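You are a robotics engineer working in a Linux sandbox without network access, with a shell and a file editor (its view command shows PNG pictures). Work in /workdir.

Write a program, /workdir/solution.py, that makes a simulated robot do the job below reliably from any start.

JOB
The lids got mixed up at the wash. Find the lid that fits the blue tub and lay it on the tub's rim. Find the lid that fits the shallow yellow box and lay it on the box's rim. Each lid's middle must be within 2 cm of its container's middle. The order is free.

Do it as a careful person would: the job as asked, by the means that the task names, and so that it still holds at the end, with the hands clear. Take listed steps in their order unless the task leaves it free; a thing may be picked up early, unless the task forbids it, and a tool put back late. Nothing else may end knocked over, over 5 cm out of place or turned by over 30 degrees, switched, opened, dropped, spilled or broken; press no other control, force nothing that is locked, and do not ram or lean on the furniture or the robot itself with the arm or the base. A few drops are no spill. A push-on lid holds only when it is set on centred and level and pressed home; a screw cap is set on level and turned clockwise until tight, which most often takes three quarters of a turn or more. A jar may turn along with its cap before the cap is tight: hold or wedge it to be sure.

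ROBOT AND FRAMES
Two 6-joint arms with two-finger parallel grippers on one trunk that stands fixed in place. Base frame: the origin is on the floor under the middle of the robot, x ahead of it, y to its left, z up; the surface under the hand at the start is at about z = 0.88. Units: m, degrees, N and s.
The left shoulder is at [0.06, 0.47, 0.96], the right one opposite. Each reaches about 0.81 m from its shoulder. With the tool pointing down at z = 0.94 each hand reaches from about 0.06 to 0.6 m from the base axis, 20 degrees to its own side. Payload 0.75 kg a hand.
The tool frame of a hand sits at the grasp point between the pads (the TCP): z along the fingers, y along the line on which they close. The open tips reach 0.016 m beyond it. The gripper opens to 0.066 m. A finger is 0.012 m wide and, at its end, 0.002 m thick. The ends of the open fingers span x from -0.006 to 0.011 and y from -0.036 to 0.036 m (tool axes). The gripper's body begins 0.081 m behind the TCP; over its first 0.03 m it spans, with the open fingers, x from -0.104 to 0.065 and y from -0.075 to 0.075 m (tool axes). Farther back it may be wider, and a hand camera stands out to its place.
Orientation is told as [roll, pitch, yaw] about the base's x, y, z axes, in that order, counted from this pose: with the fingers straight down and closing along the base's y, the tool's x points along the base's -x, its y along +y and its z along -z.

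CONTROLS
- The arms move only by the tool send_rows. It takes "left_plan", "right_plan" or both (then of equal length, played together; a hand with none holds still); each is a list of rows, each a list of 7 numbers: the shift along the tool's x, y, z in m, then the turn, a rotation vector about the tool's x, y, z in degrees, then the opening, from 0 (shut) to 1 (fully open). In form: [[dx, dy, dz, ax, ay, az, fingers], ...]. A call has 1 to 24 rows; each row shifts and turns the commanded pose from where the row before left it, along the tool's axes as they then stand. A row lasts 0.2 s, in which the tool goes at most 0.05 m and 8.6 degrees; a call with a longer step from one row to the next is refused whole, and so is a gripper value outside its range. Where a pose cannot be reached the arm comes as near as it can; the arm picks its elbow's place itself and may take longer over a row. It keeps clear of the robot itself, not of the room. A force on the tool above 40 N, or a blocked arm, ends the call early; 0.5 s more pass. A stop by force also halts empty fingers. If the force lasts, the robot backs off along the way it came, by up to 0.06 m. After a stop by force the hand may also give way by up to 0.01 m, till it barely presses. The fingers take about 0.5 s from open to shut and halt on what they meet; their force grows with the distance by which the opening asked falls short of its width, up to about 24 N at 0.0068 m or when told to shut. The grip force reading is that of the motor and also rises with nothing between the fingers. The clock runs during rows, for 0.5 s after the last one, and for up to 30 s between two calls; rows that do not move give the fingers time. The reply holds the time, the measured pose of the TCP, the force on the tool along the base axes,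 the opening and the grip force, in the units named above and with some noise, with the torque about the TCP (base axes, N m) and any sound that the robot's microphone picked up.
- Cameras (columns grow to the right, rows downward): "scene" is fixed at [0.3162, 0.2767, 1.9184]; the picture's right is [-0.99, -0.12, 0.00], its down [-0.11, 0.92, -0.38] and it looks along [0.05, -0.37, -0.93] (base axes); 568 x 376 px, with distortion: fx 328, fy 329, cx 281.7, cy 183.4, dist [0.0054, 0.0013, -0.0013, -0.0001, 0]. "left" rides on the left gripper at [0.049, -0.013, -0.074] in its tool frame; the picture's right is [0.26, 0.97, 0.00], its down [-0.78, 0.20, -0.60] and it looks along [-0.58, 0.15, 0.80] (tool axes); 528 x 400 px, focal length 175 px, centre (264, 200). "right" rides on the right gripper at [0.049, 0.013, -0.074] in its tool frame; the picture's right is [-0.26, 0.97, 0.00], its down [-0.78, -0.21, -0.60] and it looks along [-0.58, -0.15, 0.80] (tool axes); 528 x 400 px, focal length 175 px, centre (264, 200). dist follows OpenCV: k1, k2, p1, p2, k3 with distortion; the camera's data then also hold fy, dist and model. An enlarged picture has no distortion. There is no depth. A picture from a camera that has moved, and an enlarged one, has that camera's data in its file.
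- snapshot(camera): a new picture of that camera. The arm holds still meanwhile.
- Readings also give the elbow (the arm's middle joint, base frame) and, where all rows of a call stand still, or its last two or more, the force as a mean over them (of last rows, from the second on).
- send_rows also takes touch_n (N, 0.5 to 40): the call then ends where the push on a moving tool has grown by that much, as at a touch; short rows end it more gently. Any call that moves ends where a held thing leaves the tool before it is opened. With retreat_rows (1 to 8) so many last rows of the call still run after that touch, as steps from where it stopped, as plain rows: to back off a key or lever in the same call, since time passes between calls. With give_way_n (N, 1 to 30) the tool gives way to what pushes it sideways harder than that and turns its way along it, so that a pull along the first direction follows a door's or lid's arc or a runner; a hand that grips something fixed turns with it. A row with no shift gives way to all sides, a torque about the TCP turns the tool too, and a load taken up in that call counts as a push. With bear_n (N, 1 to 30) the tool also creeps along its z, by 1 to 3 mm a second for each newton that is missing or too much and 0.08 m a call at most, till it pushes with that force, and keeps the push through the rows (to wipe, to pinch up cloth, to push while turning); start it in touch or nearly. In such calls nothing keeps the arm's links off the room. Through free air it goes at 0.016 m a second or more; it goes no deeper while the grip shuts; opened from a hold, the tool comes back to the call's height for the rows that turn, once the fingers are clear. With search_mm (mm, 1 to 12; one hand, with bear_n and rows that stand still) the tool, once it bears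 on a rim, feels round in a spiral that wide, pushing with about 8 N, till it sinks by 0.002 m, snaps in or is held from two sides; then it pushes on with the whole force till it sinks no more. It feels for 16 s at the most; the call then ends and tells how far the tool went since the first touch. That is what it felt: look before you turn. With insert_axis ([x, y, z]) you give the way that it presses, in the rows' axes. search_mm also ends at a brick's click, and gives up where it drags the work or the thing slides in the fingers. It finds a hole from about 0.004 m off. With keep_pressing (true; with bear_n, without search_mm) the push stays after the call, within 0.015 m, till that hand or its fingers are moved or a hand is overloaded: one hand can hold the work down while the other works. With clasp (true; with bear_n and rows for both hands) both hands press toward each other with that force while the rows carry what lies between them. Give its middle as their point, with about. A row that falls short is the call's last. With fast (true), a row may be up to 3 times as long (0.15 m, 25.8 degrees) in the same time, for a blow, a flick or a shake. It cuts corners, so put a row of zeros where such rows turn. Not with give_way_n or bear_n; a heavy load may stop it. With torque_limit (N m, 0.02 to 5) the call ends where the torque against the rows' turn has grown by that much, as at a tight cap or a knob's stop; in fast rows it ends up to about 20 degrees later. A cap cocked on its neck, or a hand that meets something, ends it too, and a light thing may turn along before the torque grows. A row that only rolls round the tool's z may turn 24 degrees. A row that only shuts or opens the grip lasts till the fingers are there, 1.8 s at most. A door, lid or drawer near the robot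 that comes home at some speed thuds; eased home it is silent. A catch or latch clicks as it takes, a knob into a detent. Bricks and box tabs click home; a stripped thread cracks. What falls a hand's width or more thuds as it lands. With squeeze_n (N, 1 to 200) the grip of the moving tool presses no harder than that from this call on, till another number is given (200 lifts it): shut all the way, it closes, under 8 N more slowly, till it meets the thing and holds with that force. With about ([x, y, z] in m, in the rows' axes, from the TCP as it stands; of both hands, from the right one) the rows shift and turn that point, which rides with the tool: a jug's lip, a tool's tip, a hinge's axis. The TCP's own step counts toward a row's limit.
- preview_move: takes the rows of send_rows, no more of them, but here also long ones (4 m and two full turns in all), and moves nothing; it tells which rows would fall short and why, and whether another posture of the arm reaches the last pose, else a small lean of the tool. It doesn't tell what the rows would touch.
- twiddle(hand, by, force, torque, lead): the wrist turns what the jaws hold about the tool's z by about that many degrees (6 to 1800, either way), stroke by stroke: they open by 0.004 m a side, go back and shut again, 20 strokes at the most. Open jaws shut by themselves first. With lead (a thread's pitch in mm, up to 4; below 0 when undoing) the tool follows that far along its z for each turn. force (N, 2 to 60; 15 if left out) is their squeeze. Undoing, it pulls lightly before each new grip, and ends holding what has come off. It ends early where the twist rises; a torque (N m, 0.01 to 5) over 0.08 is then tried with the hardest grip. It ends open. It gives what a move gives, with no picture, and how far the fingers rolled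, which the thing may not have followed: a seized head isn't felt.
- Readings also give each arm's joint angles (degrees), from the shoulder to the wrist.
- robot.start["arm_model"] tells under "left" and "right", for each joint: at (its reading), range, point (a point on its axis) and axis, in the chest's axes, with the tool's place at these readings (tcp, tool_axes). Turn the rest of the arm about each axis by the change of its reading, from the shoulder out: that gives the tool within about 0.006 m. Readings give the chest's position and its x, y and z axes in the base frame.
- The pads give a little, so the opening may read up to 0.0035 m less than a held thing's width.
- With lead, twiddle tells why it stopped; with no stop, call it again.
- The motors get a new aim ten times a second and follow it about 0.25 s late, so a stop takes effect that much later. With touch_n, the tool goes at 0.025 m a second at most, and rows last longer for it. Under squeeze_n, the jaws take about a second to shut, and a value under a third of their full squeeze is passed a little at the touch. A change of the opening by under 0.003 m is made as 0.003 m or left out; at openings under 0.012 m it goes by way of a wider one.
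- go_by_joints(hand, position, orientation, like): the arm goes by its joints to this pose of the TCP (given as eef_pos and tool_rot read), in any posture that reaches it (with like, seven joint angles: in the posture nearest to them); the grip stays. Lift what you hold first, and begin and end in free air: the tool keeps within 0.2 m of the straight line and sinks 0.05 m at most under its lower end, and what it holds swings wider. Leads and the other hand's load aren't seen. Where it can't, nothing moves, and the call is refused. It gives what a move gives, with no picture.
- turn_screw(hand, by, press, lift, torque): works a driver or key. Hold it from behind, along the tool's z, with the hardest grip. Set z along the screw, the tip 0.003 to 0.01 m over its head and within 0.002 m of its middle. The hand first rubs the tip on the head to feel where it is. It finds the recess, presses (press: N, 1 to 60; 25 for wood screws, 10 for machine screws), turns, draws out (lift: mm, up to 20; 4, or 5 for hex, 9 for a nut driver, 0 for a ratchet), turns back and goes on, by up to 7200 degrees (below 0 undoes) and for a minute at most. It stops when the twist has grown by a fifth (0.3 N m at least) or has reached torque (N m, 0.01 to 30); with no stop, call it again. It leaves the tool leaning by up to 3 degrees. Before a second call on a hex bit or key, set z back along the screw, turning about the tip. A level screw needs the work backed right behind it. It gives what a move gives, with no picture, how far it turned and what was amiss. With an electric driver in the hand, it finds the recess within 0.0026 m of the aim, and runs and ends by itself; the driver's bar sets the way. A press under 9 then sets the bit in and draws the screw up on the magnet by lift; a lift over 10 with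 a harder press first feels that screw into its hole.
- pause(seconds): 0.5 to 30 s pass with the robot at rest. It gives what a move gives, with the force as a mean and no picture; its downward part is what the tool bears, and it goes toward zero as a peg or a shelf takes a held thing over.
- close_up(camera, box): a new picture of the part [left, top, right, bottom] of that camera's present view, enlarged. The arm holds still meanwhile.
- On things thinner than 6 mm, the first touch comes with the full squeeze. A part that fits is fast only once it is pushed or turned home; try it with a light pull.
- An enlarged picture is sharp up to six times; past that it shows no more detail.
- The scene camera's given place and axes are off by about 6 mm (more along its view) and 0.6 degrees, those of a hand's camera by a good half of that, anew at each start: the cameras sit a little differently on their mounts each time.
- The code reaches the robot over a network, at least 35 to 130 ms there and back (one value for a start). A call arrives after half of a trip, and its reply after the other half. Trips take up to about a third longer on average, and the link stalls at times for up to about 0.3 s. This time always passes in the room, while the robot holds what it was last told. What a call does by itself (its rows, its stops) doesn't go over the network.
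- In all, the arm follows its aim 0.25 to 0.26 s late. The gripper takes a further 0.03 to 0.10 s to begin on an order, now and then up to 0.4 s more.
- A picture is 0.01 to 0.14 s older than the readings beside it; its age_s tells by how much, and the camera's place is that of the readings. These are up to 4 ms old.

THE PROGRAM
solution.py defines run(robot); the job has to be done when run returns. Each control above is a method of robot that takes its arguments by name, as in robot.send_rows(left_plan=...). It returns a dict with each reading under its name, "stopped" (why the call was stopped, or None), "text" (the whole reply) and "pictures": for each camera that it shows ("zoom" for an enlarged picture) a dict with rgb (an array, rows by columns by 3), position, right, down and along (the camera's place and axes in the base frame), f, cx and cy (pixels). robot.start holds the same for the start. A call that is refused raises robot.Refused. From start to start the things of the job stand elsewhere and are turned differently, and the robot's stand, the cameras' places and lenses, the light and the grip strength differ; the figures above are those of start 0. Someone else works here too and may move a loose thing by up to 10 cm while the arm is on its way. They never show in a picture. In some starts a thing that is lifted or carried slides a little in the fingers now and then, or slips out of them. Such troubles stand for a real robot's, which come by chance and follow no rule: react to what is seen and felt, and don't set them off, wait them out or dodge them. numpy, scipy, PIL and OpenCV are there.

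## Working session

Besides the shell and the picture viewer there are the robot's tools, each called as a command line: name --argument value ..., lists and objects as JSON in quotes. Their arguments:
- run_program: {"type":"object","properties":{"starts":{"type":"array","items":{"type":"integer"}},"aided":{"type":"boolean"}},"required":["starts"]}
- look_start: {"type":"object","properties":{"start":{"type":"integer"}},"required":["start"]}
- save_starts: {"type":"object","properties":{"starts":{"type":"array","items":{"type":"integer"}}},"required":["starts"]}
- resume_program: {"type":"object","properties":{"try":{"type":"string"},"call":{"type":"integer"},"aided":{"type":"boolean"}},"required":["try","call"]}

Start 0 reads:
t: 0.0
left_eef_pos: [0.2788, 0.0812, 1.1371]
left_tool_rot: [0.7, 0.4, 0.0]
left_force: [0.4, 0.9, -0.3]
left_torque: [-0.02, -0.03, -0.04]
left_gripper_width: 0.066
left_grip_force: 0.1
left_joint angles: [60.6, 24.4, 0.0, 40.2, 0.0, 116.2, 60.5]
left_elbow: [0.1469, 0.3151, 1.2091]
right_eef_pos: [0.308, -0.1739, 1.1389]
right_tool_rot: [-0.4, 0.4, 0.1]
right_force: [-0.1, 0.1, -0.2]
right_torque: [0.06, -0.06, 0.01]
right_gripper_width: 0.066
right_grip_force: 0.0
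right_joint angles: [50.0, 8.3, 0.0, 64.2, 0.1, 108.1, 49.9]
right_elbow: [0.126, -0.392, 1.2479]
chest position: [-0.0001, -0.0, 0.9599]
chest axes: [[1.0, 0.0, 0.0], [0.0, 1.0, 0.0], [0.0, 0.0, 1.0]]
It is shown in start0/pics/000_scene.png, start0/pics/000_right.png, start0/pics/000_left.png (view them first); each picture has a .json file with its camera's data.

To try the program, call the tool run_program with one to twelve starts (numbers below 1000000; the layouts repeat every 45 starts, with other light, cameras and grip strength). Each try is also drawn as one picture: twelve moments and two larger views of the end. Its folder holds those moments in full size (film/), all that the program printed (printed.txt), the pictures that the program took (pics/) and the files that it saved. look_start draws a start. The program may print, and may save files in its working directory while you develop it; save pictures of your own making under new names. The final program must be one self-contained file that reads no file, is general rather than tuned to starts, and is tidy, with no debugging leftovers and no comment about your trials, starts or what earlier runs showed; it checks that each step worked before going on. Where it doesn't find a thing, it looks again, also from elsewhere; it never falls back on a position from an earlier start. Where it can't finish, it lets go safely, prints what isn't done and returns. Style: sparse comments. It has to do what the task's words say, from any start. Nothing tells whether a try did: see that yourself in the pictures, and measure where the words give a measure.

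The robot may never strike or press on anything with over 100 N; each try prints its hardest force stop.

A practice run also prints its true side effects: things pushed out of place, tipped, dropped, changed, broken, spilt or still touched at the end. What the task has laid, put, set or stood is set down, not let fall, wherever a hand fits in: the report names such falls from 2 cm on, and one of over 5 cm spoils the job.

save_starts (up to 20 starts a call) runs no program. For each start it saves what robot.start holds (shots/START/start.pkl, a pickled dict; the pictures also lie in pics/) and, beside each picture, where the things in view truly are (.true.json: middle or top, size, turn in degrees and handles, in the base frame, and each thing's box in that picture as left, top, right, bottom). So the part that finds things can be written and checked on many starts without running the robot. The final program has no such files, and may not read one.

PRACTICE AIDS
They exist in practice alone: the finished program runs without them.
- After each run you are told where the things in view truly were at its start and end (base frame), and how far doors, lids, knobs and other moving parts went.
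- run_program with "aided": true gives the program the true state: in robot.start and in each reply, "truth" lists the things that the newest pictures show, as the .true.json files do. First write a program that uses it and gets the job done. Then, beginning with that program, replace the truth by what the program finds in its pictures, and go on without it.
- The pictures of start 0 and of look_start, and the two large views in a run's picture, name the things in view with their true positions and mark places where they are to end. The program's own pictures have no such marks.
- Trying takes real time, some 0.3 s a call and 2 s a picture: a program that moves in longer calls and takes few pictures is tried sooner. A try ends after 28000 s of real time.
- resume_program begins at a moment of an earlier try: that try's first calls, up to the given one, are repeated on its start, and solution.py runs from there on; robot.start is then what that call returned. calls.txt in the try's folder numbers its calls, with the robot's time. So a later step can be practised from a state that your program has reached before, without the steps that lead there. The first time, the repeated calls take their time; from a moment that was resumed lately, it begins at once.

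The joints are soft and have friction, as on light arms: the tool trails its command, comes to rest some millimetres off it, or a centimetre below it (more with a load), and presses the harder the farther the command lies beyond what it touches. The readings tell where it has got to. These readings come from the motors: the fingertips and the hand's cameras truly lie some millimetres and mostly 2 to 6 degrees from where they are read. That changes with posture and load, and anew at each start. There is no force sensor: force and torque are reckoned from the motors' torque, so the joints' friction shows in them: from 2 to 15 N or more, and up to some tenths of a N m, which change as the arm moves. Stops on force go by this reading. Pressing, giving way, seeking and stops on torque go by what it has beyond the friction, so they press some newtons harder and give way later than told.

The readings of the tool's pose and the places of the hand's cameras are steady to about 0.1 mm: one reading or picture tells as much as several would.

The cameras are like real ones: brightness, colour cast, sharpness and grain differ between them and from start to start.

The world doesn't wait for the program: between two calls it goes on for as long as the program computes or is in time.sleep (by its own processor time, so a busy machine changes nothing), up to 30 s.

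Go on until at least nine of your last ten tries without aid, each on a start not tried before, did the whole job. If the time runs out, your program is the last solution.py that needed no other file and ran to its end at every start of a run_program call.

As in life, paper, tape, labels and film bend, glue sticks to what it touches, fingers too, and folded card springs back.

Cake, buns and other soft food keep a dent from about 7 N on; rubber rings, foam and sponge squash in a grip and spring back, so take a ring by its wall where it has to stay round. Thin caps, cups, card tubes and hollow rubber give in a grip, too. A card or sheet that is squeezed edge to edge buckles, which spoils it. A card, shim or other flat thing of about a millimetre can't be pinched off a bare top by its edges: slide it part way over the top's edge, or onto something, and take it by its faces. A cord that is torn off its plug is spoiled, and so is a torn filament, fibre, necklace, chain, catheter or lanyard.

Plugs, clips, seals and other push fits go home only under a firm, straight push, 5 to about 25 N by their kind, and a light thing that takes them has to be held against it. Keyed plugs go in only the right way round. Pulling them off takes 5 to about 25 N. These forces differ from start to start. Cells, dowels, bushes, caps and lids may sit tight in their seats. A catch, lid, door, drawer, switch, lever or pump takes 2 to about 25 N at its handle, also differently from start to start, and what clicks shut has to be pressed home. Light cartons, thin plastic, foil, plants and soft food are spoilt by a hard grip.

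```bash
cd /workdir; ls -laR . | head -50; cat start0/pics/*.json; nproc; free -g; python3 -V
```

```text
.:
total 16
drwxr-xr-x  4 agent agent 4096 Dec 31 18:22 .
drwxr-xr-x 22 root  root  4096 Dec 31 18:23 ..
drwxr-xr-x  2 agent agent 4096 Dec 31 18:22 pics
drwxr-xr-x  3 agent agent 4096 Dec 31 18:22 start0

./pics:
total 8
drwxr-xr-x 2 agent agent 4096 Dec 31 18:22 .
drwxr-xr-x 4 agent agent 4096 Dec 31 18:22 ..

./start0:
total 12
drwxr-xr-x 3 agent agent 4096 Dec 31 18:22 .
drwxr-xr-x 4 agent agent 4096 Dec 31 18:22 ..
drwxr-xr-x 2 agent agent 4096 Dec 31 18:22 pics

./start0/pics:
total 888
drwxr-xr-x 2 agent agent   4096 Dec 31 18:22 .
drwxr-xr-x 3 agent agent   4096 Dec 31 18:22 ..
-rw-r--r-- 1 agent agent    198 Jan  1  1970 000_left.json
-rw-r--r-- 1 agent agent 261078 Jan  1  1970 000_left.png
-rw-r--r-- 1 agent agent    200 Jan  1  1970 000_right.json
-rw-r--r-- 1 agent agent 306276 Jan  1  1970 000_right.png
-rw-r--r-- 1 agent agent    277 Jan  1  1970 000_scene.json
-rw-r--r-- 1 agent agent 317675 Jan  1  1970 000_scene.png
{"position": [0.2316, 0.0677, 1.2112], "right": [-0.2571, 0.9663, 0.0154], "down": [0.7796, 0.1979, 0.5942], "along": [0.5711, 0.1647, -0.8041], "f": 174.6, "cx": 264.0, "cy": 200.0, "age_s": 0.031}{"position": [0.2601, -0.1605, 1.214], "right": [0.2532, 0.9674, -0.0072], "down": [0.7811, -0.2001, 0.5914], "along": [0.5707, -0.1554, -0.8063], "f": 174.6, "cx": 264.0, "cy": 200.0, "age_s": 0.032}{"position": [0.3162, 0.2767, 1.9184], "right": [-0.9923, -0.124, 0.0], "down": [-0.1149, 0.9196, -0.3756], "along": [0.0466, -0.3727, -0.9268], "f": 328.0, "cx": 281.7, "cy": 183.4, "fy": 329.0, "dist": [0.0054, 0.0013, -0.0013, -0.0001, 0], "model": "radial", "age_s": 0.036}2
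               total        used        free      shared  buff/cache   available
Mem:               3           0           3           0           0           3
Swap:              0           0           0
Python 3.13.15
```

View /workdir/start0/pics/000_scene.png

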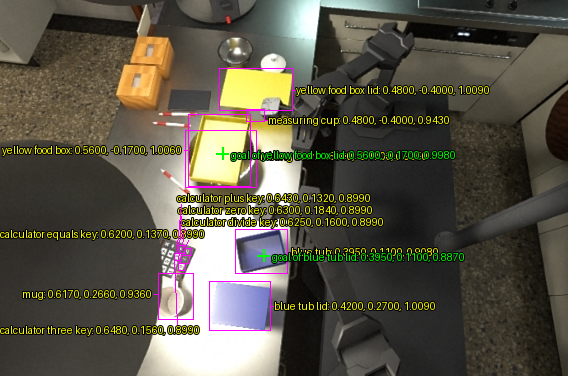

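View /workdir/start0/pics/000_left.png

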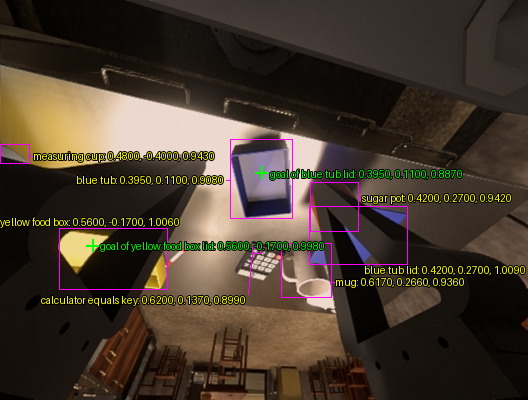

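View /workdir/start0/pics/000_right.png

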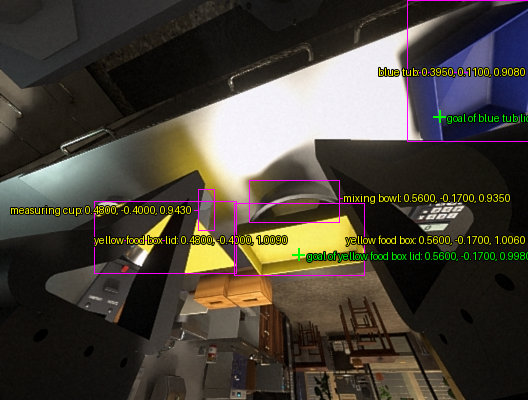

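save_starts --starts '[0,1,2,3,4,5,6,7,8,9,10,11,12,13,14,15,16,17,18,19]'

```text
shots/0: start.pkl, pics/000_scene.true.json, pics/000_right.true.json, pics/000_left.true.json
shots/1: start.pkl, pics/000_scene.true.json, pics/000_right.true.json, pics/000_left.true.json
shots/2: start.pkl, pics/000_scene.true.json, pics/000_right.true.json, pics/000_left.true.json
shots/3: start.pkl, pics/000_scene.true.json, pics/000_right.true.json, pics/000_left.true.json
shots/4: start.pkl, pics/000_scene.true.json, pics/000_right.true.json, pics/000_left.true.json
shots/5: start.pkl, pics/000_scene.true.json, pics/000_right.true.json, pics/000_left.true.json
shots/6: start.pkl, pics/000_scene.true.json, pics/000_right.true.json, pics/000_left.true.json
shots/7: start.pkl, pics/000_scene.true.json, pics/000_right.true.json, pics/000_left.true.json
shots/8: start.pkl, pics/000_scene.true.json, pics/000_right.true.json, pics/000_left.true.json
shots/9: start.pkl, pics/000_scene.true.json, pics/000_right.true.json, pics/000_left.true.json
shots/10: start.pkl, pics/000_scene.true.json, pics/000_right.true.json, pics/000_left.true.json
shots/11: start.pkl, pics/000_scene.true.json, pics/000_right.true.json, pics/000_left.true.json
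shots/12: start.pkl, pics/000_scene.true.json, pics/000_right.true.json, pics/000_left.true.json
shots/13: start.pkl, pics/000_scene.true.json, pics/000_right.true.json, pics/000_left.true.json
shots/14: start.pkl, pics/000_scene.true.json, pics/000_right.true.json, pics/000_left.true.json
shots/15: start.pkl, pics/000_scene.true.json, pics/000_right.true.json, pics/000_left.true.json
shots/16: start.pkl, pics/000_scene.true.json, pics/000_right.true.json, pics/000_left.true.json
shots/17: start.pkl, pics/000_scene.true.json, pics/000_right.true.json, pics/000_left.true.json
shots/18: start.pkl, pics/000_scene.true.json, pics/000_right.true.json, pics/000_left.true.json
shots/19: start.pkl, pics/000_scene.true.json, pics/000_right.true.json, pics/000_left.true.json
```

look_start --start 1

```text
t: 0.0
left_eef_pos: [0.2843, 0.0597, 1.1379]
left_tool_rot: [0.6, 0.3, -0.1]
left_force: [-1.6, 2.1, -0.8]
left_torque: [-0.05, -0.06, 0.02]
left_gripper_width: 0.0659
left_grip_force: 0.0
left_joint angles: [61.3, 34.3, 0.0, 22.7, 0.1, 123.7, 61.2]
left_elbow: [0.1649, 0.278, 1.1739]
right_eef_pos: [0.2917, -0.2017, 1.1388]
right_tool_rot: [-0.3, 0.4, 0.1]
right_force: [-0.4, 0.4, -0.5]
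right_torque: [-0.02, 0.0, 0.02]
right_gripper_width: 0.0659
right_grip_force: 0.1
right_joint angles: [49.1, 1.5, 0.0, 73.0, 0.1, 106.0, 49.0]
right_elbow: [0.1042, -0.4189, 1.258]
chest position: [-0.0001, 0.0, 0.96]
chest axes: [[1.0, 0.0, 0.0], [0.0, 1.0, 0.0], [0.0, 0.0, 1.0]]
pictures: runs/002_start1/pics/000_scene.png, runs/002_start1/pics/000_right.png, runs/002_start1/pics/000_left.png
```

```bash
cd /workdir; ls shots/0 shots/0/pics; cat shots/0/pics/000_scene.true.json; python3 -c "
import pickle
d=pickle.load(open('shots/0/start.pkl','rb'))
for k,v in d.items():
    if k=='pictures':
        for c,p in v.items(): print(c,{a:(b if a!='rgb' else b.shape) for a,b in p.items()})
    else: print(k,repr(v))
"
```

```text
shots/0:
pics
start.pkl

shots/0/pics:
000_left.json
000_left.png
000_left.true.json
000_right.json
000_right.png
000_right.true.json
000_scene.json
000_scene.png
000_scene.true.json
{"time_s": 0.0, "things": [{"name": "blue tub lid", "centre": [0.42, 0.27, 1.009], "size": [0.144, 0.104, 0.008], "yaw": -180.0, "tilt": 0, "foot_top_z": [1.005, 1.013], "box": [209, 281, 270, 330]}, {"name": "blue tub", "centre": [0.395, 0.11, 0.908], "size": [0.14, 0.1, 0.056], "yaw": -160.0, "tilt": 0, "foot_top_z": [0.88, 0.936], "box": [235, 229, 287, 273]}, {"name": "yellow food box lid", "centre": [0.48, -0.4, 1.009], "size": [0.154, 0.224, 0.008], "yaw": 90.0, "tilt": 0, "foot_top_z": [1.005, 1.013], "box": [219, 68, 292, 110]}, {"name": "yellow food box", "centre": [0.56, -0.17, 1.006], "size": [0.15, 0.22, 0.031], "yaw": 180.0, "tilt": 0, "foot_top_z": [0.991, 1.022], "box": [188, 114, 250, 186]}, {"name": "sugar pot", "centre": [0.42, 0.27, 0.942], "size": [0.092, 0.088, 0.125], "yaw": 90.0, "tilt": 0, "foot_top_z": [0.88, 1.005]}, {"name": "mixing bowl",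 "centre": [0.56, -0.17, 0.935], "size": [0.21, 0.21, 0.111], "yaw": 90.0, "tilt": 0, "foot_top_z": [0.88, 0.991], "box": [185, 130, 256, 187]}, {"name": "measuring cup", "centre": [0.48, -0.4, 0.943], "size": [0.104, 0.099, 0.125], "yaw": 90.0, "tilt": 0, "foot_top_z": [0.88, 1.005], "box": [246, 109, 264, 121]}, {"name": "calculator equals key", "centre": [0.62, 0.137, 0.899], "handles": [[0.62, 0.137, 0.901]], "moves": "slides", "axis": [0.0, 0.0, -1.0], "now": -0.0, "shut_open": [0.0, 0.002], "box": [185, 248, 191, 255]}, {"name": "calculator divide key", "centre": [0.625, 0.16, 0.899], "handles": [[0.625, 0.16, 0.901]], "moves": "slides", "axis": [0.0, 0.0, -1.0], "now": -0.0, "shut_open": [0.0, 0.002], "box": [181, 255, 188, 263]}, {"name": "calculator zero key", "centre": [0.63, 0.184, 0.899], "handles": [[0.63, 0.184, 0.901]], "moves": "slides", "axis": [0.0, 0.0, -1.0], "now": -0.0, "shut_open": [0.0, 0.002], "box": [178, 263, 185, 270]}, {"name": "calculator plus key", "centre": [0.643, 0.132, 0.899], "handles": [[0.643, 0.132, 0.901]], "moves": "slides", "axis": [0.0, 0.0, -1.0], "now": -0.0, "shut_open": [0.0, 0.002], "box": [177, 245, 185, 253]}, {"name": "mug", "centre": [0.617, 0.266, 0.936], "size": [0.121, 0.082, 0.112], "yaw": -85.0, "tilt": 0, "foot_top_z": [0.88, 0.992], "handles": [[0.621, 0.213, 0.944]], "box": [158, 273, 193, 319]}, {"name": "calculator three key", "centre": [0.648, 0.156, 0.899], "handles": [[0.648, 0.156, 0.901]], "moves": "slides", "axis": [0.0, 0.0, -1.0], "now": -0.0, "shut_open": [0.0, 0.002], "box": [174, 253, 181, 260]}]}stopped None
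text 't: 0.0\nleft_eef_pos: [0.2788, 0.0812, 1.1371]\nleft_tool_rot: [0.7, 0.4, 0.0]\nleft_force: [0.4, 0.9, -0.3]\nleft_torque: [-0.02, -0.03, -0.04]\nleft_gripper_width: 0.066\nleft_grip_force: 0.1\nleft_joint angles: [60.6, 24.4, 0.0, 40.2, 0.0, 116.2, 60.5]\nleft_elbow: [0.1469, 0.3151, 1.2091]\nright_eef_pos: [0.308, -0.1739, 1.1389]\nright_tool_rot: [-0.4, 0.4, 0.1]\nright_force: [-0.1, 0.1, -0.2]\nright_torque: [0.06, -0.06, 0.01]\nright_gripper_width: 0.066\nright_grip_force: 0.0\nright_joint angles: [50.0, 8.3, 0.0, 64.2, 0.1, 108.1, 49.9]\nright_elbow: [0.126, -0.392, 1.2479]\nchest position: [-0.0001, -0.0, 0.9599]\nchest axes: [[1.0, 0.0, 0.0], [0.0, 1.0, 0.0], [0.0, 0.0, 1.0]]'
t 0.0
left_eef_pos [0.2788, 0.0812, 1.1371]
left_tool_rot [0.7, 0.4, 0.0]
left_force [0.4, 0.9, -0.3]
left_torque [-0.02, -0.03, -0.04]
left_gripper_width 0.066
left_grip_force 0.1
left_joint angles [60.6, 24.4, 0.0, 40.2, 0.0, 116.2, 60.5]
left_elbow [0.1469, 0.3151, 1.2091]
right_eef_pos [0.308, -0.1739, 1.1389]
right_tool_rot [-0.4, 0.4, 0.1]
right_force [-0.1, 0.1, -0.2]
right_torque [0.06, -0.06, 0.01]
right_gripper_width 0.066
right_grip_force 0.0
right_joint angles [50.0, 8.3, 0.0, 64.2, 0.1, 108.1, 49.9]
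right_elbow [0.126, -0.392, 1.2479]
chest position [-0.0001, -0.0, 0.9599]
chest axes [[1.0, 0.0, 0.0], [0.0, 1.0, 0.0], [0.0, 0.0, 1.0]]
scene {'position': array([0.3162, 0.2767, 1.9184]), 'right': array([-0.9923, -0.124 ,  0.    ]), 'down': array([-0.1149,  0.9196, -0.3756]), 'along': array([ 0.0466, -0.3727, -0.9268]), 'f': 328.0, 'cx': 281.7, 'cy': 183.4, 'fy': 329.0, 'dist': array([ 0.0054,  0.0013, -0.0013, -0.0001,  0.    ]), 'model': 'radial', 'age_s': 0.036, 'rgb': (376, 568, 3)}
right {'position': array([ 0.2601, -0.1605,  1.214 ]), 'right': array([ 0.2532,  0.9674, -0.0072]), 'down': array([ 0.7811, -0.2001,  0.5914]), 'along': array([ 0.5707, -0.1554, -0.8063]), 'f': 174.6, 'cx': 264.0, 'cy': 200.0, 'age_s': 0.032, 'rgb': (400, 528, 3)}
left {'position': array([0.2316, 0.0677, 1.2112]), 'right': array([-0.2571,  0.9663,  0.0154]), 'down': array([0.7796, 0.1979, 0.5942]), 'along': array([ 0.5711,  0.1647, -0.8041]), 'f': 174.6, 'cx': 264.0, 'cy': 200.0, 'age_s': 0.031, 'rgb': (400, 528, 3)}
arm_model {'left': {'at': [60.64, 24.42, 0.01, 40.23, -0.01, 116.19, 60.55], 'range': [[-175.0, 175.0], [-104.0, 70.0], [0.0, 0.0], [2.0, 178.0], [-175.0, 175.0], [-105.0, 126.0], [-175.0, 175.0]], 'point': [[0.06, 0.47, -0.0481], [0.06, 0.47, 0.0], [0.06, 0.47, 0.0], [0.1474, 0.3146, 0.2485], [0.236, 0.1571, 0.3341], [0.2804, 0.0783, 0.3769], [0.2796, 0.0797, 0.2722]], 'axis': [[0.0, 0.0, -1.0], [0.8715, 0.4903, 0.0], [0.0, 0.0, 0.0], [0.8715, 0.4903, 0.0], [-0.4432, 0.7877, -0.428], [0.8715, 0.4904, 0.0002], [0.0071, -0.0129, 0.9999]], 'slides': [False, False, False, False, False, False, False], 'tcp': [0.279, 0.0809, 0.1772], 'tool_axes': [[-1.0, 0.0006, 0.0063], [0.0007, 0.9999, 0.0129], [-0.0063, 0.0129, -0.9999]]}, 'right': {'at': [50.0, 8.3, 0.0, 64.19, 0.13, 108.1,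 49.93], 'range': [[-175.0, 175.0], [-104.0, 70.0], [0.0, 0.0], [2.0, 178.0], [-175.0, 175.0], [-105.0, 126.0], [-175.0, 175.0]], 'point': [[0.06, -0.47, -0.048], [0.06, -0.47, 0.0], [0.06, -0.47, 0.0], [0.1257, -0.3917, 0.2883], [0.2483, -0.2456, 0.3484], [0.3096, -0.1725, 0.3785], [0.3087, -0.1732, 0.2738]], 'axis': [[0.0, 0.0, 1.0], [-0.7661, 0.6427, 0.0], [0.0, 0.0, 0.0], [-0.7661, 0.6427, 0.0], [0.613, 0.7306, 0.3008], [-0.7665, 0.6422, 0.0021], [-0.0082, -0.0066, -0.9999]], 'slides': [False, False, False, False, False, False, False], 'tcp': [0.308, -0.1738, 0.1788], 'tool_axes': [[-1.0, -0.0012, 0.0075], [-0.0013, 1.0, -0.0066], [-0.0075, -0.0066, -1.0]]}}
```

```bash
cd /workdir; mkdir -p tmp; python3 -c "
from PIL import Image
for k in range(0,20,6):
    ims=[Image.open(f'shots/{i}/pics/000_scene.png') for i in range(k,min(k+6,20))]
    W=Image.new('RGB',(568*3,376*2))
    for j,im in enumerate(ims): W.paste(im,(568*(j%3),376*(j//3)))
    W.save(f'tmp/m{k}.png')
"
```

```text
(no output)
```

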